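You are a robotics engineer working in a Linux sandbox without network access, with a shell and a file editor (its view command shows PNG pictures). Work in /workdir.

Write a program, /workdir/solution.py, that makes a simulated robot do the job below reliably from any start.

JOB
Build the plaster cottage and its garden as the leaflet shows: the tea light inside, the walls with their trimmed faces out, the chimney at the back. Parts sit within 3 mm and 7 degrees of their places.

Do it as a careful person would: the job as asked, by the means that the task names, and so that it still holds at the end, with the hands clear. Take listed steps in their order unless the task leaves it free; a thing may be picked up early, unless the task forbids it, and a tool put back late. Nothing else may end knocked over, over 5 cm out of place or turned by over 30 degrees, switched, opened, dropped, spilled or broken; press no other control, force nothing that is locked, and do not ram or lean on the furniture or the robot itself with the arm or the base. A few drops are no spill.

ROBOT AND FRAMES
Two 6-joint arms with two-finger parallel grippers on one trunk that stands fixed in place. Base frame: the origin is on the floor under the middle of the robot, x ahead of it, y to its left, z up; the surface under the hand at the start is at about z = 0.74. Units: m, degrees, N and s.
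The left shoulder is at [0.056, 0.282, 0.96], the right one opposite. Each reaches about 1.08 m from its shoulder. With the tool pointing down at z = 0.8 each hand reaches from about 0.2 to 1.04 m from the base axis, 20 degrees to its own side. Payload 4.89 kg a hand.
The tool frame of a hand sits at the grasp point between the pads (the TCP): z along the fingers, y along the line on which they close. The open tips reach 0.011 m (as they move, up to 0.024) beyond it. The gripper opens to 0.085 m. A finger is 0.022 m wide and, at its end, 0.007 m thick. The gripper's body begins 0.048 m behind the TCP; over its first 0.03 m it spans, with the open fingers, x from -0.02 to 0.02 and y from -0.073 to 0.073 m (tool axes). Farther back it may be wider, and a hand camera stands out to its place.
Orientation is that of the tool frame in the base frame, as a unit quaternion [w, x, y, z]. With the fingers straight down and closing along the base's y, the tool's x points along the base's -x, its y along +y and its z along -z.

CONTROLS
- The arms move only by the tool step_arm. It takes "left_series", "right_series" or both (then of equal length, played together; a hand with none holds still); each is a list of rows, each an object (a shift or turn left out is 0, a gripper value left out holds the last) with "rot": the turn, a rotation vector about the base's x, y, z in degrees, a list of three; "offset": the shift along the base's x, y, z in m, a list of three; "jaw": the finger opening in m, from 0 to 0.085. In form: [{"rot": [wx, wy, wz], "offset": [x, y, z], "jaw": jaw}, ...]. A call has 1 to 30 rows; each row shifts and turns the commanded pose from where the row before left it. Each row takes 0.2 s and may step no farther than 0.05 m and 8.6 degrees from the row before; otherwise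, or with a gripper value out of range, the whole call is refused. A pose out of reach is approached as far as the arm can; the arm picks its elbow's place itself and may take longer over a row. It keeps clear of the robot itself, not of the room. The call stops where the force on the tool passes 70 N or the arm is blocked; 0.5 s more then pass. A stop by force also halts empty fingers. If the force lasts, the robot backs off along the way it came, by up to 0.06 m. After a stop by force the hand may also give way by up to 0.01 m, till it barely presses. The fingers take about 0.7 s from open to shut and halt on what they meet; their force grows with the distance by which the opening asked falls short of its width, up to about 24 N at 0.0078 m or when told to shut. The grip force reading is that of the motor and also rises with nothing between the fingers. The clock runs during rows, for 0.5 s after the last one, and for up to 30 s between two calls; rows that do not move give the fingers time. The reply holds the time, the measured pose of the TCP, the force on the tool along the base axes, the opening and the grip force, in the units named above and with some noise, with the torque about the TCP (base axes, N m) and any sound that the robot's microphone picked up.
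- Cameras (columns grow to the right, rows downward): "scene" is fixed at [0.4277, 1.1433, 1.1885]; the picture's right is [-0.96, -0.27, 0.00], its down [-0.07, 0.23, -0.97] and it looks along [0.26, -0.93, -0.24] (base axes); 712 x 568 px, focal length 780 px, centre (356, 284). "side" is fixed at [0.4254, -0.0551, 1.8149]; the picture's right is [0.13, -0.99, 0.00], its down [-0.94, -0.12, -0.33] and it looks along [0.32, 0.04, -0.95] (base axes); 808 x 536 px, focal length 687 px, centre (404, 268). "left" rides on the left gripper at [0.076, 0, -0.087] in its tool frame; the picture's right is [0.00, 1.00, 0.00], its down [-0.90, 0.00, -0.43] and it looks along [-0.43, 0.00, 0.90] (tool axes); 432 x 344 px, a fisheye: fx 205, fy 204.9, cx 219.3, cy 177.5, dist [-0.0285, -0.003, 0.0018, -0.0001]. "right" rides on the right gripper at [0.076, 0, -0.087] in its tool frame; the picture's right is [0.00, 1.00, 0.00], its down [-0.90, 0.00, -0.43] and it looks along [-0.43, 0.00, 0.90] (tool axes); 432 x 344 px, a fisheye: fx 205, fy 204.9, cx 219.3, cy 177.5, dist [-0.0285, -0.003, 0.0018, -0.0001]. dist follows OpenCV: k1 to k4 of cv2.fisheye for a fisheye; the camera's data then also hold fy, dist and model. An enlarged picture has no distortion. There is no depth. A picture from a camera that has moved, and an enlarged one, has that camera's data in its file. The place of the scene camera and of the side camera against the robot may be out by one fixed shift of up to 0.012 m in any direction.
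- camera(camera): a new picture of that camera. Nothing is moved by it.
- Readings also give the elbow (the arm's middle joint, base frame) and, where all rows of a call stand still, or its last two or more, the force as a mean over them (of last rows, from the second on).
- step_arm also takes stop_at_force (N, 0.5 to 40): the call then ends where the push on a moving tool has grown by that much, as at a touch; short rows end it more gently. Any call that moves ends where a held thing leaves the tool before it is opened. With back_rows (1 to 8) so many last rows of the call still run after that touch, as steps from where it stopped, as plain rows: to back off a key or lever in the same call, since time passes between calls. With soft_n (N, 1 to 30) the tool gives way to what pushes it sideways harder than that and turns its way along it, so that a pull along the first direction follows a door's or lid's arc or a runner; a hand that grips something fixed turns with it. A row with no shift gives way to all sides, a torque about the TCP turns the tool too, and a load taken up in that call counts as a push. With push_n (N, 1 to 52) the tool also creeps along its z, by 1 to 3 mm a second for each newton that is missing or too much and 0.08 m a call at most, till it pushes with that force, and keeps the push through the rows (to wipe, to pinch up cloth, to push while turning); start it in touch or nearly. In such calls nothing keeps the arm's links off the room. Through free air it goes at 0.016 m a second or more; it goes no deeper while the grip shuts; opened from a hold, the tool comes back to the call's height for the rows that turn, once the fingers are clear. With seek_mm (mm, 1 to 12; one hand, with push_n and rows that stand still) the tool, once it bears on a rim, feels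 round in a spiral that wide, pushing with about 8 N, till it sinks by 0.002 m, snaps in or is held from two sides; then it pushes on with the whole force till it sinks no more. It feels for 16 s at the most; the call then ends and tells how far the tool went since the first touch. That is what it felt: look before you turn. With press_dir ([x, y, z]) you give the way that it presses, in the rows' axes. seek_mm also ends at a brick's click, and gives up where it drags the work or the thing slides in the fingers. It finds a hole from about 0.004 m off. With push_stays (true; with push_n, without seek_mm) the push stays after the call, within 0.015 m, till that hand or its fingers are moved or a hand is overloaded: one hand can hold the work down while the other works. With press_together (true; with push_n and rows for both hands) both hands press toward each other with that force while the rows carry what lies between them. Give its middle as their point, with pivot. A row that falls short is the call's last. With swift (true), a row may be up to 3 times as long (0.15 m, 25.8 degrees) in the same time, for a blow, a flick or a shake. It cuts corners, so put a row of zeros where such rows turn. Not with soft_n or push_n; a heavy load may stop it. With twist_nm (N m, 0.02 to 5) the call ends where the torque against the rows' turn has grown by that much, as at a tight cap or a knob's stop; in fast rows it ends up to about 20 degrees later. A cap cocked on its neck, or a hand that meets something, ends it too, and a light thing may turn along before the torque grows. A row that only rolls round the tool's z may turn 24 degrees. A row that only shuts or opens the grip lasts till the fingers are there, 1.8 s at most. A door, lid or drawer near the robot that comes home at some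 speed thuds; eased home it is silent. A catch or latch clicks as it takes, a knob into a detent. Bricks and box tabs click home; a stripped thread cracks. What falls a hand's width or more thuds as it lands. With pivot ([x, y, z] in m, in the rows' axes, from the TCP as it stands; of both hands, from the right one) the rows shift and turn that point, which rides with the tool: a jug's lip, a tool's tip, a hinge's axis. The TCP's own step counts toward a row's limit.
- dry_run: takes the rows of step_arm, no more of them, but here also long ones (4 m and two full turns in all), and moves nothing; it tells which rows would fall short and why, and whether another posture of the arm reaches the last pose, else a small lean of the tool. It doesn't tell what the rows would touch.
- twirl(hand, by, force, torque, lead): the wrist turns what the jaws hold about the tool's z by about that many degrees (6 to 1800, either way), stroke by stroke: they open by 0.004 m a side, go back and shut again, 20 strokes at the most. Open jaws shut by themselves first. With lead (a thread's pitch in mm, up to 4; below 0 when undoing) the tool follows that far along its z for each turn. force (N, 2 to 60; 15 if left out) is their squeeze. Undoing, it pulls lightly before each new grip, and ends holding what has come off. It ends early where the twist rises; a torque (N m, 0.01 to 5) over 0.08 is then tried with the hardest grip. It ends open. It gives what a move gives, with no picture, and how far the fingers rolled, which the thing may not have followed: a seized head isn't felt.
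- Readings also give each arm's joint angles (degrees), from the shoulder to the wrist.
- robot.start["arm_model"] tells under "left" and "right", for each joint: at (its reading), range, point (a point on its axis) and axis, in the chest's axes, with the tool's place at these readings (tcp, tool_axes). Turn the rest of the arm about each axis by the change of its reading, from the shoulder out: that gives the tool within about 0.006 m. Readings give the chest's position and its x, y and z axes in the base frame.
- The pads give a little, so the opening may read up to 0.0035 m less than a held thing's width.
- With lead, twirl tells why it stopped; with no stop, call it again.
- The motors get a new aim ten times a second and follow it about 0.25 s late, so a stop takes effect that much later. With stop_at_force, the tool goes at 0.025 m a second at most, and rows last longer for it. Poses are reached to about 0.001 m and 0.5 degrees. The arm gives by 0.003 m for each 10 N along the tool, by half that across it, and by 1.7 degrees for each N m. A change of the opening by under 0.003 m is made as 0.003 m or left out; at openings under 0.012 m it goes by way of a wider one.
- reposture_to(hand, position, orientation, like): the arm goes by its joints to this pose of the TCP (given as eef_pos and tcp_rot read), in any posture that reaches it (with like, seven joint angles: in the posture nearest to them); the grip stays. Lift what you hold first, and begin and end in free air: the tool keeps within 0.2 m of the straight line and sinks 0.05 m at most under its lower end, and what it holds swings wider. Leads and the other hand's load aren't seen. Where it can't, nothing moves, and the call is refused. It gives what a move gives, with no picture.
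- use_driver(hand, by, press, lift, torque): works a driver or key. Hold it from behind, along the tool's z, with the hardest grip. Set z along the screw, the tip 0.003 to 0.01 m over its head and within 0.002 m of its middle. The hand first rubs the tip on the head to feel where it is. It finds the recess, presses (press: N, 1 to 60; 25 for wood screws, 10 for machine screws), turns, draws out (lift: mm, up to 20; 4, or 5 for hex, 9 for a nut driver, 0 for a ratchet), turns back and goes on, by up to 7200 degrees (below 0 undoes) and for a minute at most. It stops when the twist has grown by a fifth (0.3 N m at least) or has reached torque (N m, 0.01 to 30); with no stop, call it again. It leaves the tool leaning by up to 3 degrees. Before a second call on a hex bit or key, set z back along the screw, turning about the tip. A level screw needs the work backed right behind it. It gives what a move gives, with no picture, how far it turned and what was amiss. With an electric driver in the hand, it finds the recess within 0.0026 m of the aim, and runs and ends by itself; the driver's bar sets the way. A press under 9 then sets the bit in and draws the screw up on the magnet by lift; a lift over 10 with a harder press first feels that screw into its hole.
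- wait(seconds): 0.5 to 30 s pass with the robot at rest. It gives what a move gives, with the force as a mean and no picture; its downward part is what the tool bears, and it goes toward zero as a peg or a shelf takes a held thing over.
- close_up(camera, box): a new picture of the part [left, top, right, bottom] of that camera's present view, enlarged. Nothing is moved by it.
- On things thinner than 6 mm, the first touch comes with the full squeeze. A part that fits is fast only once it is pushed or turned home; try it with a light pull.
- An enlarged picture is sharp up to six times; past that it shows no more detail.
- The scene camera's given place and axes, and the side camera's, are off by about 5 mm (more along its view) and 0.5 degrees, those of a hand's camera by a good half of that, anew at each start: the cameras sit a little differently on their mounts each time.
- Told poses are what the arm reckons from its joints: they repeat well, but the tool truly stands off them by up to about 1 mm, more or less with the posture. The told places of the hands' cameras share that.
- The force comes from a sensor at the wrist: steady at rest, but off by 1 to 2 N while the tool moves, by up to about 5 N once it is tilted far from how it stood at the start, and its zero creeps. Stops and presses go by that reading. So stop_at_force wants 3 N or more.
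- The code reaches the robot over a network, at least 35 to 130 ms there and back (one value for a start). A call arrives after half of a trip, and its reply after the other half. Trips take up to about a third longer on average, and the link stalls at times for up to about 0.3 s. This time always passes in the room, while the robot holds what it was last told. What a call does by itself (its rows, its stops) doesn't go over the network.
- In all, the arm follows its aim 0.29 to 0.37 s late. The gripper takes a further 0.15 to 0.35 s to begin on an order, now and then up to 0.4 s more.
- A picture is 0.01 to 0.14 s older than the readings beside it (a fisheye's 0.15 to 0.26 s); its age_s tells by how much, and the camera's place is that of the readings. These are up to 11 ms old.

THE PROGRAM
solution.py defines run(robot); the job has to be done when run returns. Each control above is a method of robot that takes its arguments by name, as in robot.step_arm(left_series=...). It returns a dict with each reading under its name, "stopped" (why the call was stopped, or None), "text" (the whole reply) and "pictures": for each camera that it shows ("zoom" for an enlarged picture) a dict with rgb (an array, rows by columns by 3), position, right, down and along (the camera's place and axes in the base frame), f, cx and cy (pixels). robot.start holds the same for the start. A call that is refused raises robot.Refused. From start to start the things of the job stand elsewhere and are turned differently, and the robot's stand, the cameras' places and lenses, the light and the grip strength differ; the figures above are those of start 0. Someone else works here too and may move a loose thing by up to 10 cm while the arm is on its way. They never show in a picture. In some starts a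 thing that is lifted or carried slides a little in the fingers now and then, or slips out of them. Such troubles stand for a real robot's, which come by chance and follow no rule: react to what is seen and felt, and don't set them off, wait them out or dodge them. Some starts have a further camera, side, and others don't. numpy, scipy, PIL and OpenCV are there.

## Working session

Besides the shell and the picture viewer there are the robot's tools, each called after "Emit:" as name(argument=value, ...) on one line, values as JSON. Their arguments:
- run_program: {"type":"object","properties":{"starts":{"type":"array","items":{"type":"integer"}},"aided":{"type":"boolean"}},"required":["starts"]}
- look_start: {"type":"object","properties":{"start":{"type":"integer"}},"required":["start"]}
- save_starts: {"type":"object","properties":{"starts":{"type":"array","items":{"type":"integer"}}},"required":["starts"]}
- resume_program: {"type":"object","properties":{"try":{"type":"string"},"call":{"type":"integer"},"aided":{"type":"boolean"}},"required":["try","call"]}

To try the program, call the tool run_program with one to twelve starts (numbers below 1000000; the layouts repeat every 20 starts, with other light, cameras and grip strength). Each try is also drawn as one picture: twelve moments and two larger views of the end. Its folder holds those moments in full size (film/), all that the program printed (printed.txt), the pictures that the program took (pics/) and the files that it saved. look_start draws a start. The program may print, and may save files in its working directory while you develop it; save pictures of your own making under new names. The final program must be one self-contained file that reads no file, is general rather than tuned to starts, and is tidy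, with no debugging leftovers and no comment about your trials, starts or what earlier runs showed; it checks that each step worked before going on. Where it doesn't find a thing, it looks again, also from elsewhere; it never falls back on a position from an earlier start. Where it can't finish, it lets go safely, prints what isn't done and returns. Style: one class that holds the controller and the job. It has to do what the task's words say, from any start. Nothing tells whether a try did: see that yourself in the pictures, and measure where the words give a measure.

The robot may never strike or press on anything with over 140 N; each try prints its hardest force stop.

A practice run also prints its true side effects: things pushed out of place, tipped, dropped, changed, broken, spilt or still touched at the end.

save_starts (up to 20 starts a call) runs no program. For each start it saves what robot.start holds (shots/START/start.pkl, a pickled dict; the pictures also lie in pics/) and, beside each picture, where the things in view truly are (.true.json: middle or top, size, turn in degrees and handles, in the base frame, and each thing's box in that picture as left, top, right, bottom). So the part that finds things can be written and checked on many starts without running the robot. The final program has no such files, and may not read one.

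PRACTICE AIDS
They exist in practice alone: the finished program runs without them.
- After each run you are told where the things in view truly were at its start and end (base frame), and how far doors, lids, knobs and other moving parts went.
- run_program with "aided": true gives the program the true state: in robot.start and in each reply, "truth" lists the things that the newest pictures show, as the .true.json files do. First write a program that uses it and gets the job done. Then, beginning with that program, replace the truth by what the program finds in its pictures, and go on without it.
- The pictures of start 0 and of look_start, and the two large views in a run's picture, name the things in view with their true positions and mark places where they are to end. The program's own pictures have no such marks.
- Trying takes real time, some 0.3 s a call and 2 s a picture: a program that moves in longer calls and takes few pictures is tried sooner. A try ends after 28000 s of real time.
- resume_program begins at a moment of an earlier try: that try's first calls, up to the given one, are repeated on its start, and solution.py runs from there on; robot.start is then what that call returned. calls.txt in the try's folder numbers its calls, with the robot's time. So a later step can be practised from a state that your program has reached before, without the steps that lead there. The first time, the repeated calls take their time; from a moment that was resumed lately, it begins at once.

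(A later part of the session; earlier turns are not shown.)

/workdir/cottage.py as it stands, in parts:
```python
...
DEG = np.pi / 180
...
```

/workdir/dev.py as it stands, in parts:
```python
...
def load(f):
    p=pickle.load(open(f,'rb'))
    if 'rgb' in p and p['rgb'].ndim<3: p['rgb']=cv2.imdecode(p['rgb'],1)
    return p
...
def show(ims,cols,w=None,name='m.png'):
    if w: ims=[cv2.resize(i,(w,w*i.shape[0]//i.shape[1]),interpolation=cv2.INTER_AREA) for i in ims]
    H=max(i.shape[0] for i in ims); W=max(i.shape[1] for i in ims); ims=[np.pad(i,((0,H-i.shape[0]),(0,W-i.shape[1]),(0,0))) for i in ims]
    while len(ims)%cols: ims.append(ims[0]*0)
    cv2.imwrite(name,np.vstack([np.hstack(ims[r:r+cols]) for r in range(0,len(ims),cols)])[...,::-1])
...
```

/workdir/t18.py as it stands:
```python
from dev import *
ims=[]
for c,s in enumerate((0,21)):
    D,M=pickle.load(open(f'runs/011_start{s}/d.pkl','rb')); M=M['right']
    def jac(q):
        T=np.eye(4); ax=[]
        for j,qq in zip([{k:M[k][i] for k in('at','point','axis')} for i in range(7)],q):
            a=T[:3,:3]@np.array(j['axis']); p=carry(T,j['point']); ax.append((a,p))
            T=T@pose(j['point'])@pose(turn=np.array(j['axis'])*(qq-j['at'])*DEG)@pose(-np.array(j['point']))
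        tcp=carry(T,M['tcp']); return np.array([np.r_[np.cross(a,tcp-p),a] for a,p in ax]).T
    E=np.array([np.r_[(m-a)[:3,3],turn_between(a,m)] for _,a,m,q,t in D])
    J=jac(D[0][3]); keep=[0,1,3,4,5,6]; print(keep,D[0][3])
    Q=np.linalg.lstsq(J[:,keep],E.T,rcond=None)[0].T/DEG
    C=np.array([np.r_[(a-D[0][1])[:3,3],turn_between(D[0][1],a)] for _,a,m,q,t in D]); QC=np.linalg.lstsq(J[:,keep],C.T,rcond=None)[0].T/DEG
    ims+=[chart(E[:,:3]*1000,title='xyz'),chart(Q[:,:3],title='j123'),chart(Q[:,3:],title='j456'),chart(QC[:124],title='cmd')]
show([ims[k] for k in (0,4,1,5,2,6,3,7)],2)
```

View /workdir/m.png

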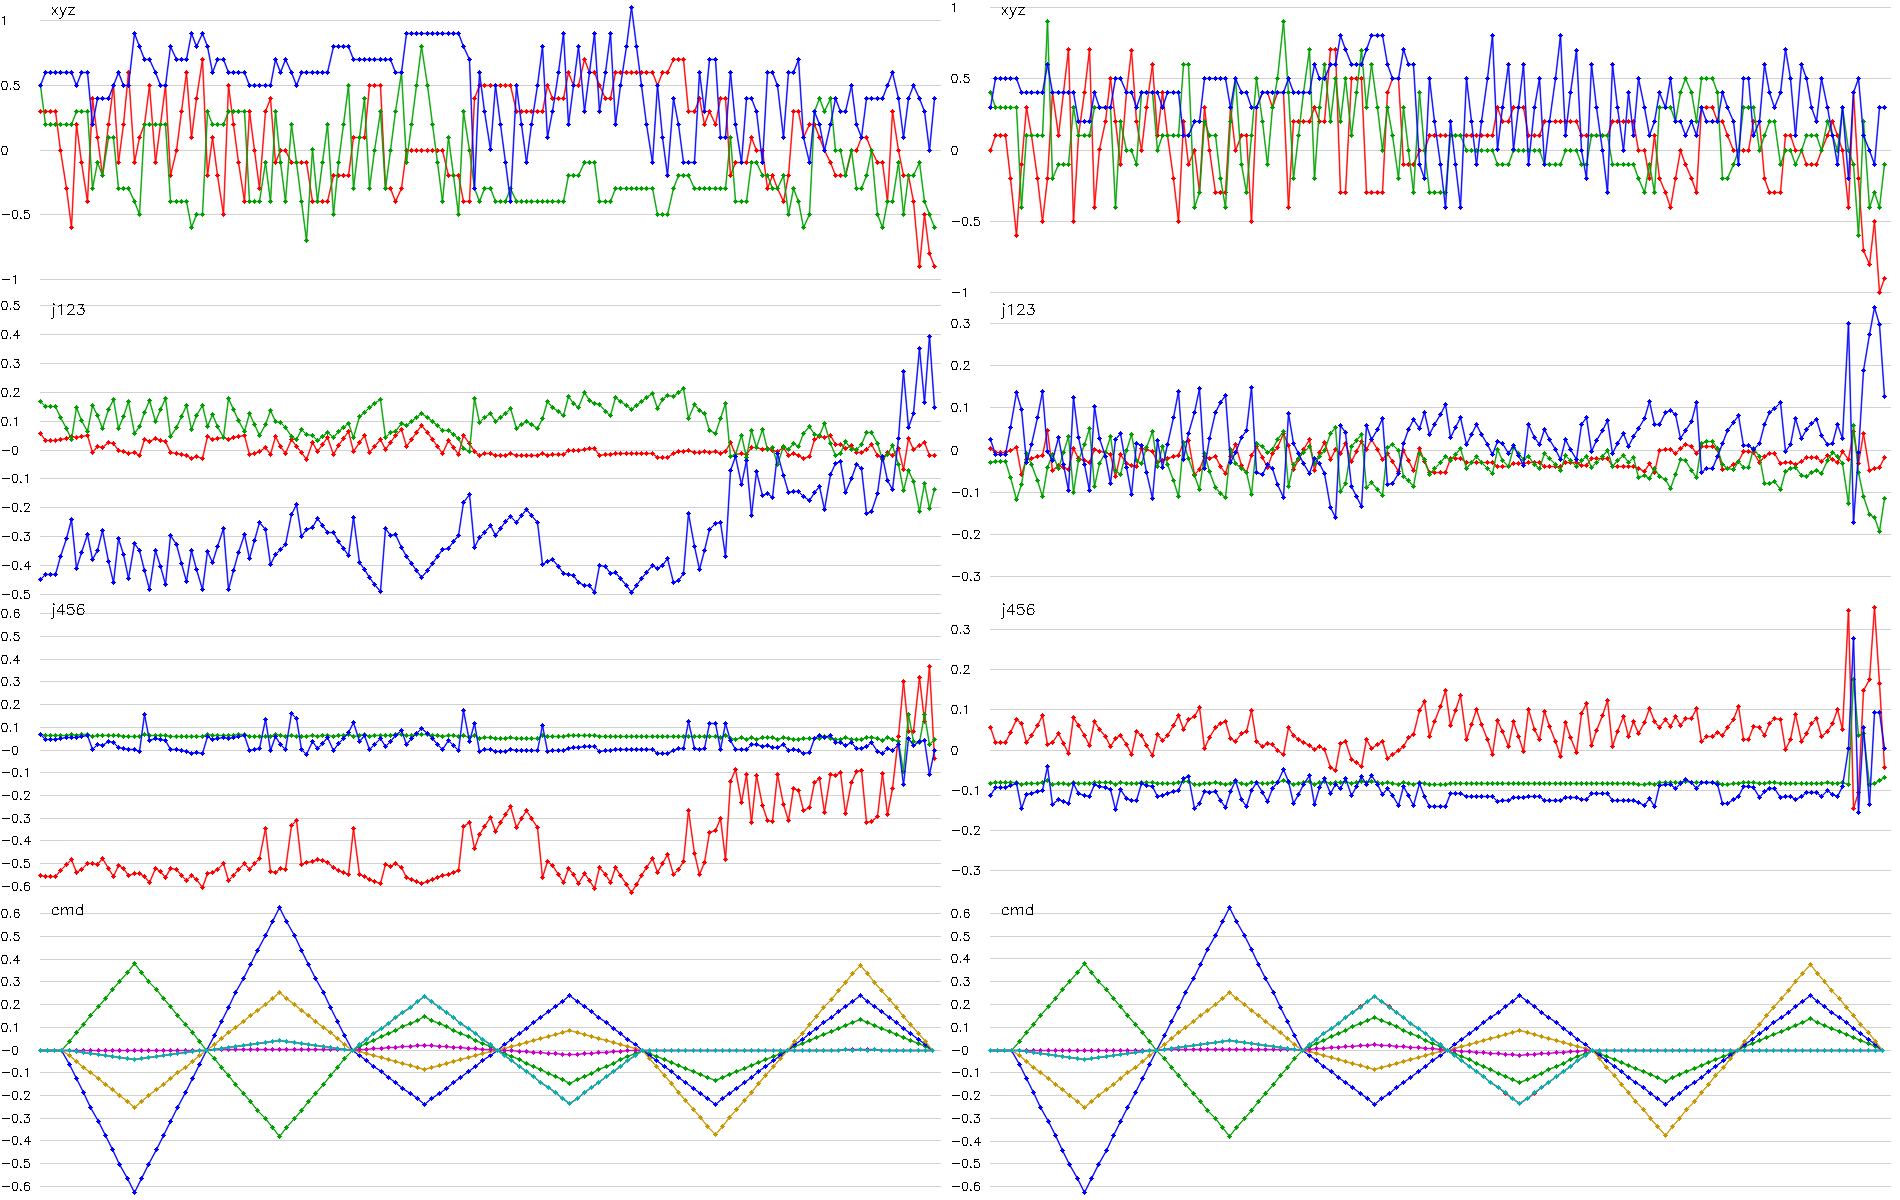

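```bash
cd /workdir && cat >> t18.py <<'E'
np.set_printoptions(precision=2,suppress=True,linewidth=200)
Mq=Q+QC
for i in list(range(3,30))+list(range(84,96))+list(range(124,144)): print(i,D[i][0],'cmd',C[i,:3]*1000,'err',E[i,:3]*1000,E[i,3:]/DEG,'dq',Mq[i]-Mq[i-1])
E
python3 t18.py | sed 's/  */ /g'
```

```text
[0, 1, 3, 4, 5, 6] [10.3, 35.1, 0.0, 73.5, 113.8, 88.3, -18.2]
[0, 1, 3, 4, 5, 6] [10.2, 35.0, 0.0, 73.9, 114.3, 88.1, -18.5]
3 wait cmd [0. 0. 0.] err [0.1 0.3 0.5] [ 0.08 -0.05 0.09] dq [0. 0. 0. 0. 0. 0.]
4 ax0 cmd [0.3 0. 0. ] err [-0.2 0.3 0.5] [ 0.08 -0.05 0.09] dq [-0. -0. 0. -0. 0. -0.]
5 ax0 cmd [0.6 0. 0. ] err [-0.6 0.3 0.5] [ 0.08 -0.05 0.09] dq [ 0. -0.01 0.02 0.01 0. 0. ]
6 ax0 cmd [0.9 0. 0. ] err [-0.1 -0.4 0.4] [ 0.08 -0.05 0.09] dq [-0.07 0.07 -0.1 -0.03 -0.01 -0.07]
7 ax0 cmd [1.2 0. 0. ] err [0.3 0.1 0.4] [ 0.08 -0.05 0.09] dq [ 0.03 0.11 -0.19 -0.07 0. 0.03]
8 ax0 cmd [1.5 0. 0. ] err [0.1 0.1 0.4] [ 0.08 -0.05 0.09] dq [-0. 0.01 -0.02 -0.01 -0. -0. ]
9 ax0 cmd [1.8 0. 0. ] err [-0.2 0.1 0.4] [ 0.08 -0.05 0.09] dq [ 0. 0. -0. 0. -0. 0.]
10 ax0 cmd [2.1 0. 0. ] err [-0.5 0.1 0.4] [ 0.08 -0.05 0.09] dq [-0. -0. -0. -0. 0. -0.]
11 ax0 cmd [2.4 0. 0. ] err [-0.2 0.9 0.6] [ 0.08 -0.05 0.09] dq [ 0.05 0.11 -0.2 -0.1 0.01 0.05]
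12 ax0 cmd [2.7 0. 0. ] err [ 0.4 -0.2 0.4] [ 0.08 -0.05 0.09] dq [-0.1 0.07 -0.09 -0.02 -0.01 -0.1 ]
13 ax0 cmd [3. 0. 0.] err [ 0.1 -0.1 0.4] [ 0.08 -0.05 0.09] dq [ 0.01 0. -0.01 -0. 0. 0.01]
14 ax0 cmd [2.7 0. 0. ] err [ 0.4 -0.1 0.4] [ 0.08 -0.05 0.09] dq [ 0. -0. -0. 0. 0. 0.]
15 ax0 cmd [2.4 0. 0. ] err [ 0.7 -0.1 0.4] [ 0.08 -0.05 0.09] dq [-0. 0. -0. -0. 0. -0.]
16 ax0 cmd [2.1 0. 0. ] err [-0.5 0.3 0.4] [ 0.08 -0.05 0.09] dq [ 0.05 -0.17 0.28 0.11 0. 0.05]
17 ax0 cmd [1.8 0. 0. ] err [0.1 0.1 0.2] [ 0.08 -0.05 0.09] dq [-0.02 0.04 -0.03 0.01 -0. -0.02]
18 ax0 cmd [1.5 0. 0. ] err [0.4 0.1 0.2] [ 0.08 -0.05 0.09] dq [-0. -0. 0. -0. 0. -0.]
19 ax0 cmd [1.2 0. 0. ] err [0.7 0.1 0.2] [ 0.08 -0.05 0.09] dq [-0. 0. -0. 0. 0. 0.]
20 ax0 cmd [0.9 0. 0. ] err [-0.4 0.3 0.4] [ 0.08 -0.05 0.09] dq [ 0.04 -0.18 0.26 0.09 0. 0.04]
21 ax0 cmd [0.6 0. 0. ] err [0. 0.3 0.3] [ 0.08 -0.05 0.09] dq [-0. 0.02 -0.01 0. -0. -0. ]
22 ax0 cmd [0.3 0. 0. ] err [0.2 0.3 0.3] [ 0.08 -0.05 0.09] dq [ 0. -0.01 0.02 0.01 0. 0. ]
23 ax0 cmd [0. 0. 0.] err [0.5 0.3 0.3] [ 0.08 -0.05 0.09] dq [-0. 0. -0. -0. -0. 0.]
24 ax0 cmd [-0.3 0. 0. ] err [ 0.2 -0.4 0.5] [ 0.08 -0.05 0.09] dq [-0.05 -0.12 0.17 0.05 -0. -0.05]
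25 ax0 cmd [-0.6 0. 0. ] err [-0.1 0.2 0.5] [ 0.08 -0.05 0.09] dq [ 0.06 -0.05 0.08 0.03 0.01 0.06]
26 ax0 cmd [-0.9 0. 0. ] err [0.4 0. 0.4] [ 0.08 -0.05 0.09] dq [-0.02 0.02 -0.02 0. -0. -0.02]
27 ax0 cmd [-1.2 0. 0. ] err [0.7 0. 0.4] [ 0.08 -0.05 0.09] dq [ 0. -0. 0. 0. -0. -0.]
28 ax0 cmd [-1.5 0. 0. ] err [ 0.2 -0.1 0.3] [ 0.08 -0.05 0.09] dq [ 0. -0.1 0.18 0.08 0. 0. ]
29 ax0 cmd [-1.8 0. 0. ] err [-0. 0.4 0.4] [ 0.08 -0.05 0.09] dq [ 0.05 -0.04 0.06 0.02 0. 0.05]
84 ax2 cmd [0. 0. 0.3] err [ 0.1 -0.3 0.5] [ 0.08 -0.05 0.09] dq [-0.03 -0.05 -0.08 -0.12 -0. -0.03]
85 ax2 cmd [0. 0. 0.6] err [ 0.1 -0.3 0.2] [ 0.08 -0.05 0.09] dq [-0. 0. -0. 0. 0. 0.]
86 ax2 cmd [0. 0. 0.9] err [ 0.1 -0.3 -0.1] [ 0.08 -0.05 0.09] dq [ 0. -0. 0. 0. 0. 0.]
87 ax2 cmd [0. 0. 1.2] err [ 0.1 -0.3 -0.4] [ 0.08 -0.05 0.09] dq [-0. -0. -0. -0. 0. -0.]
88 ax2 cmd [0. 0. 1.5] err [0.1 0.1 0.2] [ 0.08 -0.05 0.09] dq [ 0.03 -0.02 -0.1 -0.12 0. 0.03]
89 ax2 cmd [0. 0. 1.8] err [ 0.1 0.1 -0.1] [ 0.08 -0.05 0.09] dq [-0. 0. -0. 0. -0. 0.]
90 ax2 cmd [0. 0. 2.1] err [ 0.1 0.1 -0.4] [ 0.08 -0.05 0.09] dq [ 0. -0. 0. 0. 0. 0.]
91 ax2 cmd [0. 0. 2.4] err [0.1 0. 0.5] [ 0.08 -0.05 0.09] dq [-0.01 -0.06 -0.09 -0.15 -0. -0.01]
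92 ax2 cmd [0. 0. 2.7] err [0.1 0. 0.2] [ 0.08 -0.05 0.09] dq [0. 0. 0. 0. 0. 0.]
93 ax2 cmd [0. 0. 3.] err [ 0.1 0. -0.1] [ 0.08 -0.05 0.09] dq [-0. 0. -0. 0. -0. 0.]
94 ax2 cmd [0. 0. 2.7] err [0.1 0. 0.2] [ 0.08 -0.05 0.09] dq [ 0. 0. 0. -0. 0. -0.]
95 ax2 cmd [0. 0. 2.4] err [0.1 0. 0.5] [ 0.08 -0.05 0.09] dq [-0. 0. -0. -0. -0. 0.]
124 from cmd [0. 0. 0.] err [ 0. -0.2 0.5] [ 0.08 -0.05 0.09] dq [-0.01 -0.05 0.02 -0.03 -0. -0.01]
125 wait cmd [0. 0. 0.] err [ 0. -0.3 0.3] [ 0.08 -0.05 0.09] dq [-0.01 0. 0.02 0.03 -0. -0.01]
126 down cmd [ 0. 0. -6.] err [-0.2 -0.1 0.1] [ 0.08 -0.05 0.09] dq [0.02 0.27 0.52 0.78 0. 0.02]
127 down cmd [ 0. 0. -12.] err [ 0.1 -0.3 0.2] [ 0.08 -0.05 0.09] dq [-0.02 0.3 0.42 0.72 -0. -0.02]
128 from cmd [0. 0. 0.] err [-0.2 0.3 0.4] [ 0.08 -0.05 0.09] dq [ 0.05 -0.56 -0.95 -1.51 0. 0.05]
129 wait cmd [0. 0. 0.] err [-0.3 0.3 0.3] [ 0.08 -0.05 0.09] dq [ 0. -0.01 0.03 0.02 0. 0. ]
130 down cmd [ 0. 0. -6.] err [-0.4 0.3 0.5] [ 0.08 -0.05 0.09] dq [0. 0.25 0.48 0.73 0. 0. ]
131 down cmd [ 0. 0. -12.] err [-0.2 0.2 0.2] [ 0.08 -0.05 0.09] dq [-0.01 0.31 0.46 0.77 -0. -0.01]
132 from cmd [0. 0. 0.] err [0. 0.4 0.2] [ 0.08 -0.05 0.09] dq [ 0.01 -0.51 -1.01 -1.52 0. 0.01]
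133 wait cmd [0. 0. 0.] err [-0.1 0.5 0.1] [ 0.08 -0.05 0.09] dq [ 0.01 -0. 0.02 0.02 0. 0.01]
134 down cmd [ 0. 0. -6.] err [-0.2 0.4 0.2] [ 0.08 -0.05 0.09] dq [-0.01 0.25 0.5 0.75 -0. -0.01]
135 down cmd [ 0. 0. -12.] err [-0.3 0.2 0.1] [ 0.08 -0.05 0.09] dq [-0.01 0.25 0.52 0.77 -0. -0.01]
136 from cmd [0. 0. 0.] err [0.3 0.5 0.3] [ 0.08 -0.05 0.09] dq [ 0.02 -0.46 -1.11 -1.58 0. 0.02]
137 wait cmd [0. 0. 0.] err [0.3 0.5 0.2] [ 0.08 -0.05 0.09] dq [-0. 0. 0.01 0.01 -0. -0. ]
138 down cmd [ 0. 0. -6.] err [0.3 0.5 0.2] [ 0.08 -0.05 0.09] dq [ 0. 0.27 0.47 0.75 -0. -0. ]
139 down cmd [ 0. 0. -12.] err [0.2 0.4 0.2] [ 0.08 -0.05 0.09] dq [-0.01 0.26 0.5 0.76 -0. -0.01]
140 from cmd [0. 0. 0.] err [ 0.2 -0.2 0.4] [ 0.08 -0.05 0.09] dq [-0.05 -0.58 -0.92 -1.5 -0. -0.05]
141 wait cmd [0. 0. 0.] err [ 0.1 -0.2 0.3] [ 0.08 -0.05 0.09] dq [ 0. -0.01 0.03 0.02 0. 0. ]
142 down cmd [ 0. 0. -6.] err [ 0. -0.1 0.2] [ 0.08 -0.05 0.09] dq [0.01 0.27 0.5 0.77 0. 0.01]
143 down cmd [ 0. 0. -12.] err [ 0. 0. -0.1] [ 0.08 -0.05 0.09] dq [0.01 0.29 0.49 0.78 0. 0.01]
```

```bash
cd /workdir && cat > t19.py <<'E'
from dev import *
ims=[]
for s in (0,21):
    D,M=pickle.load(open(f'runs/011_start{s}/d.pkl','rb'))
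    P=np.array([(m-D[0][1])[:3,3] for _,a,m,q,t in D])*1000; C=np.array([(a-D[0][1])[:3,3] for _,a,m,q,t in D])*1000
    im=np.full((800,800,3),255,np.uint8); f=lambda p:(int(400+p[0]*100),int(400-p[1]*100))
    for k in range(-4,5): cv2.line(im,f((k,-4)),f((k,4)),(220,220,220)); cv2.line(im,f((-4,k)),f((4,k)),(220,220,220))
    for i in range(4,84):
        col=(255,0,0) if i<44 else (0,0,255)
        cv2.arrowedLine(im,f(P[i-1]),f(P[i]),col,1,cv2.LINE_AA,0,.1); cv2.circle(im,f(P[i]),3,col,-1)
    for i in range(124,164): cv2.circle(im,f(P[i]),4,(0,160,0),1)
    ims.append(im); print(P[84:124,2])
show(ims,2)
E
python3 t19.py
```

```text
[ 0.9  0.9  0.9  1.7  1.7  1.7  1.7  2.9  2.9  2.9  2.9  2.9  2.9  1.9  1.8  1.8  1.8  0.8  0.8  0.8  0.   0.   0.  -0.9 -0.9 -0.9 -1.9 -1.9 -1.9 -1.9 -1.9 -1.9 -1.9 -1.9 -1.
 -1.1 -1.1 -0.2 -0.1 -0.1]
[ 0.8  0.8  0.8  0.8  1.7  1.7  1.7  2.9  2.9  2.9  2.9  2.9  2.9  1.8  1.8  1.8  0.9  0.9  0.9 -0.1  0.  -0.1 -1.  -1.  -1.  -1.  -2.  -2.  -2.  -3.  -2.9 -1.8 -1.8 -1.8 -1.8
 -0.6 -0.6 -0.6  0.1  0.1]
```

View /workdir/m.png

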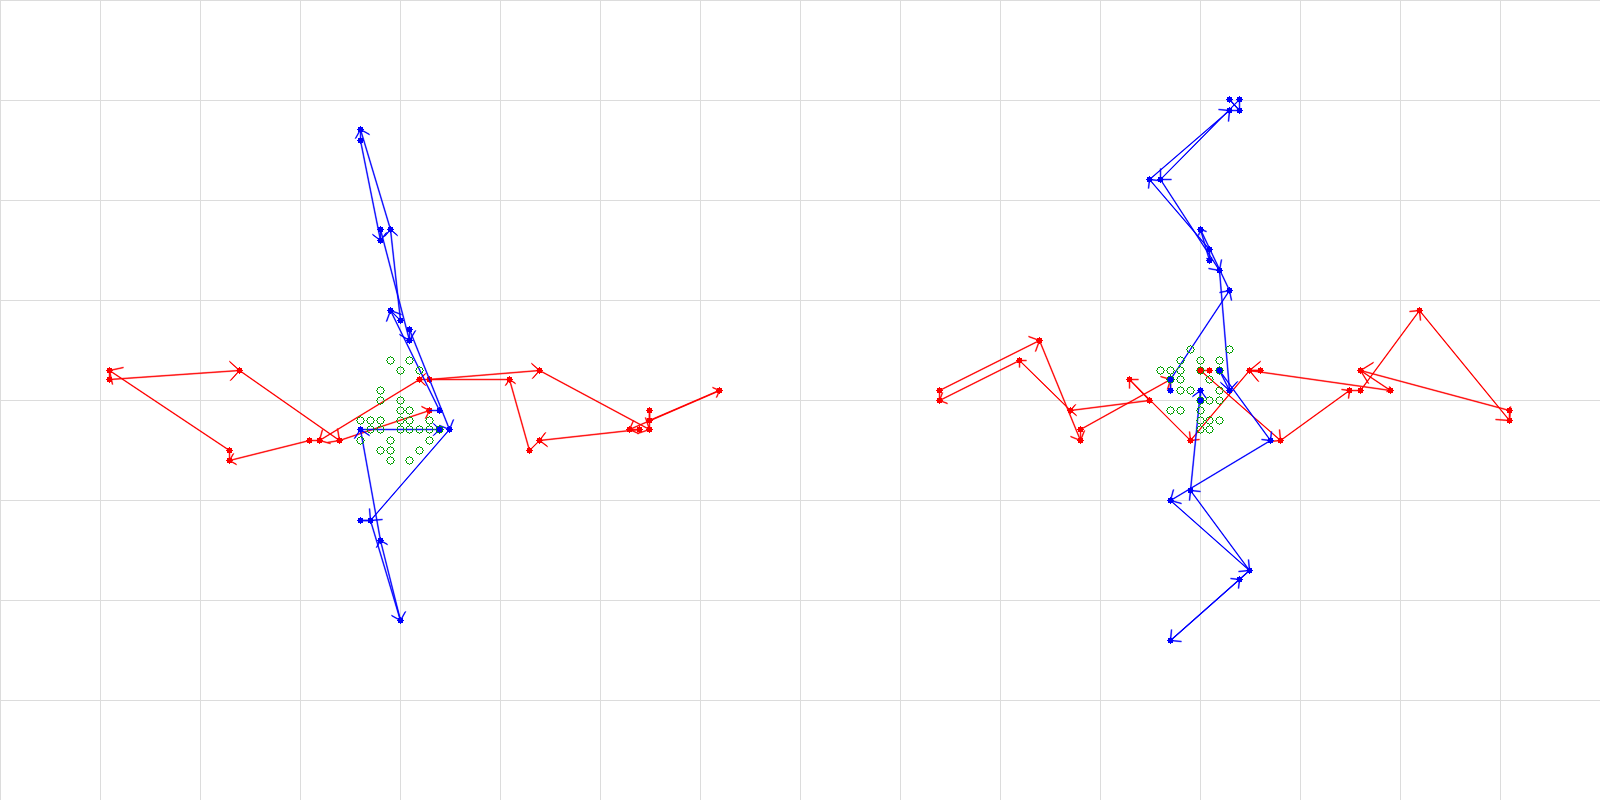

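```bash
cd /workdir && ls src && cat mk.sh && wc -l src/* && cat src/a_geom.py src/b_models.py
```

```text
a_geom.py
b_models.py
c_vision.py
d_find.py
e_arm.py
f_plan.py
h_robot.py
i_look.py
j_job.py
#!/bin/bash
cd /workdir; cat src/[a-y]_*.py $1 > solution.py; python3 -c "import solution" && wc -l solution.py
  189 src/a_geom.py
  176 src/b_models.py
  249 src/c_vision.py
   90 src/d_find.py
   98 src/e_arm.py
   93 src/f_plan.py
  220 src/h_robot.py
  129 src/i_look.py
  178 src/j_job.py
 1422 total
"""Builds the plaster cottage and its garden with two arms and their hand cameras.

Every thing is a small solid model. Colours say roughly where it stands and its edges say exactly
where. For each part a planner picks a hand and a grip that reach both ends of the move clear of
everything else, by way of a resting place where no single grip does.
"""
from functools import lru_cache
from itertools import permutations, product
from types import SimpleNamespace as Record

import cv2
import numpy as np
from scipy.spatial import ConvexHull
from scipy.spatial.transform import Rotation

MM = 0.001
DEG = np.pi / 180
UP = np.array([0.0, 0.0, 1.0])
HANDS = ("right", "left")


# ---------------------------------------------------------------- poses (4 x 4 matrices)

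def pose(position=(0, 0, 0), turn=(0, 0, 0)):
    result = np.eye(4)
    result[:3, :3] = Rotation.from_rotvec(np.array(turn, float)).as_matrix()
    result[:3, 3] = position
    return result


def upright(x, y, z, yaw=0.0):
    return pose((x, y, z), (0, 0, yaw))


def invert(frame):
    return np.linalg.inv(frame)


def carry(frame, points):
    return np.asarray(points) @ frame[:3, :3].T + frame[:3, 3]


def shifted(frame, offset):
    return pose(offset) @ frame


def turn_between(first, second):
    """Rotation vector, in outer axes, that takes the first pose to the second."""
    return Rotation.from_matrix(second[:3, :3] @ first[:3, :3].T).as_rotvec()


def heading(frame):
    return np.arctan2(frame[1, 0], frame[0, 0])


def wrap(angle, period=2 * np.pi):
    return (angle + period / 2) % period - period / 2


def length(vectors):
    return np.linalg.norm(vectors, axis=-1)


def unit(vectors):
    return vectors / np.maximum(length(vectors), 1e-12)[..., None]


def pointing_down(yaw=0.0, lean=0.0):
    """Tool axes with the camera toward the robot at yaw 0; lean swings the fingers away from the camera."""
    return pose(turn=(0, 0, yaw)) @ pose(turn=(0, np.pi - lean, 0))


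# ---------------------------------------------------------------- solid models (drawn in mm, kept in m)

def box(xs, ys, zs):
    return np.array(list(product(xs, ys, zs)), float)


def slab(outline, ys):
    return np.array([(x, y, z) for x, z in outline for y in ys], float)


def post(outline, zs):
    return np.array([(x, y, z) for x, y in outline for z in zs], float)


def oval(x, y, rx, ry=None, count=32):
    angles = np.arange(count) * 2 * np.pi / count
    return np.c_[x + rx * np.cos(angles), y + (ry or rx) * np.sin(angles)]


def oblong(x, y, half_x, half_y, corner=0.0):
    signs = [(1, 1), (-1, 1), (-1, -1), (1, -1)]
    steps = np.linspace(0, np.pi / 2, 7) if corner else [0.0]
    return np.array([(x + sx * (half_x - corner) + corner * np.cos(k * np.pi / 2 + a),
                      y + sy * (half_y - corner) + corner * np.sin(k * np.pi / 2 + a))
                     for k, (sx, sy) in enumerate(signs) for a in steps])


def lathe(profile):
    return np.vstack([post(oval(0, 0, radius), [z]) for radius, z in profile])


def ring_edges(points, normal):
    """Edges (from, to, normal, normal, only as an outline) of a flat painted figure."""
    return [(a, b, normal, normal, False) for a, b in zip(points, np.roll(points, -1, axis=0))]


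def hull_planes(points):
    """Rows (normal, offset) of the faces of a convex piece; negative values are inside."""
    return np.unique(np.round(ConvexHull(points).equations, 6), axis=0)


def outside(planes, points):
    """Roughly how far points lie outside a convex piece."""
    return (points @ planes[:, :3].T + planes[:, 3]).max(axis=-1)


def hull_edges(points):
    hull = ConvexHull(points)
    edges = []
    for face, (corners, neighbours) in enumerate(zip(hull.simplices, hull.neighbors)):
        for k, other in enumerate(neighbours):
            first, second = hull.equations[face, :3], hull.equations[other, :3]
            if other > face and first @ second < np.cos(DEG):
                a, b = points[np.delete(corners, k)]
                edges.append((a, b, first, second, first @ second > np.cos(40 * DEG)))
    return edges


def sample_edges(edges, spacing):
    """Rows (point, direction, normal, normal, only as an outline) spread along the edges."""
    rows = []
    for a, b, first, second, outline_only in edges:
        a, b = np.array(a, float), np.array(b, float)
        count = max(1, round(length(b - a) / spacing))
        rows += [np.r_[a + (b - a) * (k + 0.5) / count, unit(b - a), first, second, outline_only] for k in range(count)]
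    return np.array(rows).reshape(-1, 13)


def sample_faces(points, count):
    """Rows (point, normal) spread over the surface of a convex piece."""
    hull = ConvexHull(points)
    corners = points[hull.simplices]
    areas = length(np.cross(corners[:, 1] - corners[:, 0], corners[:, 2] - corners[:, 0]))
    faces = np.searchsorted(np.cumsum(areas) / areas.sum(), (np.arange(count) + 0.5) / count)
    shares = np.random.default_rng(0).dirichlet((1, 1, 1), count)
    return np.c_[np.einsum("nk,nkd->nd", shares, corners[faces]), hull.equations[faces, :3]]


def spots(points, normal):
    return np.c_[points, np.tile(normal, (len(points), 1))]


def make_solid(pieces):
    """The faces of convex pieces, with a ball round each."""
    centres = np.array([(piece.min(axis=0) + piece.max(axis=0)) / 2 for piece in pieces])
    return Record(planes=[hull_planes(piece) for piece in pieces], centres=centres,
                  radii=np.array([length(piece - centre).max() for piece, centre in zip(pieces, centres)]))


def make_shape(pieces, spacing, colours=(), painted=(), drawn=(), hidden=(), rounded=False):
    """A model of convex pieces.

    colours names the colour of the first pieces, painted adds (colour, spots) and drawn further edges;
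    the hidden pieces take up room but lend no edges, and a rounded thing shows only its outline.
    """
    planes = [hull_planes(piece) for piece in pieces]

    def on_the_surface(rows, index):
        for other, faces in enumerate(planes):
            if other != index:
                rows = rows[outside(faces, rows[:, :3]) > 0.05]
        return rows

    edges = np.vstack([on_the_surface(sample_edges(hull_edges(piece), spacing), k) for k, piece in enumerate(pieces)]
                      + [sample_edges(drawn, spacing)])
    marks = {}
    for k, colour in enumerate(colours):
        marks.setdefault(colour, []).append(on_the_surface(sample_faces(pieces[k], 160), k))
    for colour, rows in painted:
        marks.setdefault(colour, []).append(rows)
    pieces = [piece * MM for piece in (*pieces, *hidden)]
    corners = np.vstack(pieces)
    middle = (corners.min(axis=0) + corners.max(axis=0)) / 2
    return Record(points=edges[:, :3] * MM, directions=edges[:, 3:6], first=edges[:, 6:9], second=edges[:, 9:12],
                  outline_only=(edges[:, 12] > 0) | rounded, pieces=pieces, solid=make_solid(pieces),
                  marks={colour: np.vstack(rows) * [MM, MM, MM, 1, 1, 1] for colour, rows in marks.items()},
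                  corners=corners, middle=middle, radius=length(corners - middle).max())


# ---------------------------------------------------------------- the kit
# A thing's origin is the middle of its foot. A panel is wide along x and has its trimmed face toward -y;
# the base has its path toward -y, the roof its peg toward +y and the frog its eyes toward +y.

PLATE, POND, FLOOR = 16.0, 12.0, 8.0
SLOT_SIZES = {"gable": (23, 6), "wall": (19, 6), "fence": (26, 5)}
RIDGE_TOP, ROOF_SEAT, PEG = 71.0, 53.5, 34.0
LEAFLET_LEAN = 30 * DEG
FRONT = np.array([0.0, -1.0, 0.0])

# Each place of the leaflet: kind of part, then x, y, z (mm) and turn (degrees) on the base.
PLACES = {
    "tea light": ("light", 0, 28, FLOOR, 0),
    "back gable": ("heart gable", 0, 68, FLOOR, 180),
    "front gable": ("door gable", 0, -12, FLOOR, 0),
    "left wall": ("wall", -35, 28, FLOOR, -90),
    "right wall": ("wall", 35, 28, FLOOR, 90),
    "roof": ("roof", 0, 28, ROOF_SEAT, 0),
    "chimney": ("chimney", 0, 28 + PEG, ROOF_SEAT + RIDGE_TOP, 0),
    "left tree": ("tree", -86, 52, FLOOR, 0),
    "right tree": ("tree", 86, 52, FLOOR, 0),
    "frog": ("frog", 78, -22, POND, 0),
    "toadstool": ("toadstool", -80, -22, FLOOR, 0),
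    "left fence": ("fence", -52, -70, FLOOR, 0),
    "right fence": ("fence", 52, -70, FLOOR, 0),
}
RACK_SLOTS = [(size, x, y) for size, y in (("gable", 65), ("wall", 0), ("fence", -65)) for x in (56, -56)]


def base_shape():
    slots = [oblong(0, y, 23, 6) for y in (68, -12)] + [oblong(x, 28, 6, 19) for x in (-35, 35)]
    slots += [oblong(x, -70, 26, 5) for x in (-52, 52)]
    holes = slots + [oval(0, 28, 18.8), oval(-86, 52, 14.7), oval(86, 52, 14.7), oval(-80, -22, 11.7)]
    pond = oval(78, -22, 22)
    stones = [oval(1, -29, 10, 6.6), oval(-3, -46, 10.6, 7.1), oval(3, -62, 9.2, 6.1), oval(-1, -77, 9.5, 6.4)]
    drawn = [edge for figure in (*holes, pond, *stones) for edge in ring_edges(post(figure, [PLATE]), UP)]
    lawn = np.array([(x, y) for x in np.linspace(-104, 104, 20) for y in np.linspace(-78, 78, 15)])
    for figure in (*holes, pond, *stones):
        lawn = lawn[outside(hull_planes(post(figure, (-9, 9))), post(lawn, [0])) > 2]
    painted = [("green", spots(post(lawn, [PLATE]), UP)), ("blue", spots(post(oval(78, -22, 15, count=12), [POND]), UP)),
               ("not green", spots(post([figure.mean(axis=0) for figure in (*holes, *stones)], [PLATE - 3]), UP))]
    return make_shape([post(oblong(0, 0, 115, 88, 20), (0, PLATE))], 3, painted=painted, drawn=drawn)


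def rack_shape():
    wood = post([(x, y) for x in np.linspace(-93, 93, 12) for y in np.linspace(-78, 78, 10)], [PLATE])
    around = post([(x, y) for x in np.linspace(-108, 108, 13) for y in np.linspace(-93, 93, 11) if abs(x) > 100 or abs(y) > 85], [PLATE])
    drawn = [edge for size, x, y in RACK_SLOTS for edge in ring_edges(post(oblong(x, y, *SLOT_SIZES[size]), [PLATE]), UP)]
    return make_shape([post(oblong(0, 0, 100, 85, 4), (0, PLATE))], 3, drawn=drawn,
                      painted=[("wood", spots(wood, UP)), ("not wood", spots(around, UP))])


def gable_shape(door):
    body = [(-40, 8), (40, 8), (40, 58), (0, 98), (-40, 58)]
    trim = [(-35.3, 12.7), (35.3, 12.7), (35.3, 56), (0, 91.4), (-35.3, 56)]
    if door:
        figure = ("blue", spots(slab(oval(0, 28, 7, 11, 10), [-5]), FRONT))
    else:
        figure = ("red", spots(slab([(s * x, z) for x, z in ((17, 51), (15, 44), (9, 36), (3, 31)) for s in (1, -1)], [-5]), FRONT))
    return make_shape([slab(body, (-5, 5)), box((-22, 22), (-5, 5), (0.3, 8))], 1.5, painted=[figure],
                      drawn=ring_edges(slab(trim, [-5.1]), FRONT))


def wall_shape():
    shutters = [oblong(x, 33, 5.5, 12) for x in (-18.5, 18.5)]
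    blue = slab([(x, z) for x in (-21, -16, 16, 21) for z in (27, 33, 39)], [-5])
    return make_shape([box((-34, 34), (-5, 5), (8, 56)), box((-18, 18), (-5, 5), (0.3, 8))], 1.5,
                      painted=[("blue", spots(blue, FRONT))],
                      drawn=[edge for figure in shutters for edge in ring_edges(slab(figure, [-5.1]), FRONT)])


def fence_shape():
    pickets = [slab([(x - 4.5, 8), (x + 4.5, 8), (x + 4.5, 34), (x, 39), (x - 4.5, 34)], (-4, 4)) for x in range(-26, 27, 13)]
    rails = [box((-26, 26), (-4, 4), (8, 13)), box((-26, 26), (-4, 4), (24, 29)), box((-25, 25), (-4, 4), (0.3, 8))]
    return make_shape(pickets + rails, 1.2, ["grey"] * len(pickets))


def roof_shape():
    slopes = [slab([(0, 52.5), (s * 52.5, 0), (s * 57, 0), (s * 57, 4.3), (0, 61.3)], (-54, 54)) for s in (-1, 1)]
    ridge = box((-11, 11), (-54, 54), (51, RIDGE_TOP))
    peg = box((-5, 5), (PEG - 5, PEG + 5), (RIDGE_TOP, 80))
    return make_shape([*slopes, ridge, peg], 2, ["red", "red", "red", "grey"])


def chimney_shape():
    flue = oblong(0, 0, 5.7, 5.7)
    painted = [("dark", spots(post(oblong(0, 0, 2, 2), [28]), UP)), ("grey", spots(post(oblong(0, 0, 9, 9), [28]), UP))]
    return make_shape([box((-10.5, 10.5), (-10.5, 10.5), (0.5, 22)), box((-12.4, 12.4), (-12.4, 12.4), (22, 27.7))], 1,
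                      painted=painted, drawn=ring_edges(post(flue, [28]), UP))


def light_shape():
    flame = lathe([(2, 19), (4.2, 23), (4.2, 26), (2.5, 31), (0.6, 35)])
    return make_shape([flame, lathe([(18, 0), (18, 18.8)])], 1.5, ["amber", "grey"])


def tree_shape():
    crown = lathe([(12, 24), (16.5, 30), (16.5, 48), (11.5, 57), (5, 64)])
    return make_shape([crown, lathe([(14, 0), (14, 14)]), lathe([(5, 14), (5, 24)])], 1.5, ["leaf"], rounded=True)


def toadstool_shape():
    cap = lathe([(16, 20), (16, 27.5), (13, 33), (7, 36)])
    return make_shape([cap, lathe([(11, 0), (11, 12), (9, 20)])], 1.5, ["red"], rounded=True)


def frog_shape():
    outlines = [oval(0, 0, 19.2, 11.3), oval(-5.9, 10.6, 6.2, count=20), oval(5.9, 10.6, 6.2, count=20)]
    return make_shape([post(outline, (0.3, 8.5)) for outline in outlines], 1.2, ["lime"] * 3, rounded=True,
                      hidden=[post(oval(0, 2, 16, 12, 8), (8, 12))])


def leaflet_shape():
    """The origin is the middle of the sheet's lower edge."""
    def on_sheet(points, behind=0):
        return carry(pose(turn=(-LEAFLET_LEAN, 0, 0)), slab(points, np.atleast_1d(behind)))

    facing = carry(pose(turn=(-LEAFLET_LEAN, 0, 0)), FRONT)
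    lawns = [(x + dx, z + dz) for x, z in ((-148, 215), (-52, 198), (52, 204), (154, 204), (-147, 113), (53, 113), (153, 113),
                                           (-147, 23), (-20, 28), (125, 22)) for dx, dz in ((-22, 10), (0, 0), (22, 10))]
    paper = [(x, z) for x in (-100, 0, 100) for z in (95, 125, 160, 255)] + [(-50, 125), (-95, 40), (50, 40), (195, 50)]
    figures = (("pale green", lawns), ("not pale green", paper), ("red", [(115, 60), (135, 60), (-20, 60), (-142, 148)]))
    return make_shape([on_sheet(oblong(0, 154, 210, 154), (0, 2))], 6,
                      painted=[(colour, spots(on_sheet(points), facing)) for colour, points in figures])


SHAPES = {"base": base_shape(), "rack": rack_shape(), "leaflet": leaflet_shape(), "door gable": gable_shape(True),
          "heart gable": gable_shape(False), "wall": wall_shape(), "fence": fence_shape(), "roof": roof_shape(),
          "chimney": chimney_shape(), "light": light_shape(), "tree": tree_shape(), "toadstool": toadstool_shape(),
          "frog": frog_shape()}


# ---------------------------------------------------------------- the gripper (tool axes)

PAD_HALF, WIDEST = 11 * MM, 85 * MM
CAMERA_PLACE = np.array([0.076, 0, -0.087])


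def tip_reach(opening):
    """How far the finger tips reach beyond the TCP."""
    return np.sqrt(0.0575 ** 2 - (opening / 2 - 0.0057) ** 2) - 0.033


def gripper_pieces(opening):
    """Convex pieces of the hand at this opening, the two pads first."""
    inner, tip = opening / 2 / MM, tip_reach(opening) / MM
    knuckle = (61 + opening / MM * 0.1, -63 - opening / MM * 0.2)
    pad = [(side * x, tip - back) for x, back in ((8.5, 0), (11, 2.5), (11, 37.5)) for side in (1, -1)]
    outlines = [(7.5, [(inner + 7, tip - 6), (inner + 11, tip - 6), (inner + 13.5, tip - 13), (inner + 14, tip - 37), (inner + 7, tip - 37)]),
                (14, [(inner + 2, tip - 37.5), (inner + 15, tip - 35), (inner + 31, tip - 49), (inner + 31, tip - 57), (inner + 2, tip - 57)]),
                (19.5, [(inner + 1, tip - 42), (inner + 13, tip - 42), (20, -78), (7, -78)]),
                (12, [(inner + 31, tip - 49), knuckle, (knuckle[0] - 8, knuckle[1] - 8), (30, -88), (inner + 20, tip - 52)])]
    pieces = [slab(pad, (side * inner, side * (inner + 7.5))) for side in (1, -1)]
    pieces += [np.array([(x, side * y, z) for y, z in outline for x in (-half, half)])
               for half, outline in outlines for side in (1, -1)]
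    pieces += [np.vstack([box((-20, 20), (-36, 36), [-63]), post(oval(0, 0, 39, count=12), (-85, -150))]),
               post(oval(0, 0, 45, count=12), (-150, -290)), box((-62, -35), (-20, 20), (-115, -68)),
               np.vstack([box((62, 96), (-15, 15), (-112, -78)), box([35], (-6, 6), (-120, -100))])]
    return [piece * MM for piece in pieces]


@lru_cache(maxsize=None)
def gripper_model(millimetres):
    """Points on the hand's skin, and the pieces that its own camera sees."""
    pieces = gripper_pieces(millimetres * MM)
    skin = []
    for k, piece in enumerate(pieces):
        spacing = 4 * MM if k < 4 else 7 * MM if k < 10 else 14 * MM
        skin += [piece, sample_edges(hull_edges(piece), spacing)[:, :3], sample_faces(piece, int(ConvexHull(piece).area / spacing ** 2 / 2))[:, :3]]
    return Record(skin=np.vstack(skin), solid=make_solid(pieces[:11]))


def gripper(opening):
    return gripper_model(round(min(opening, WIDEST) / MM))
```

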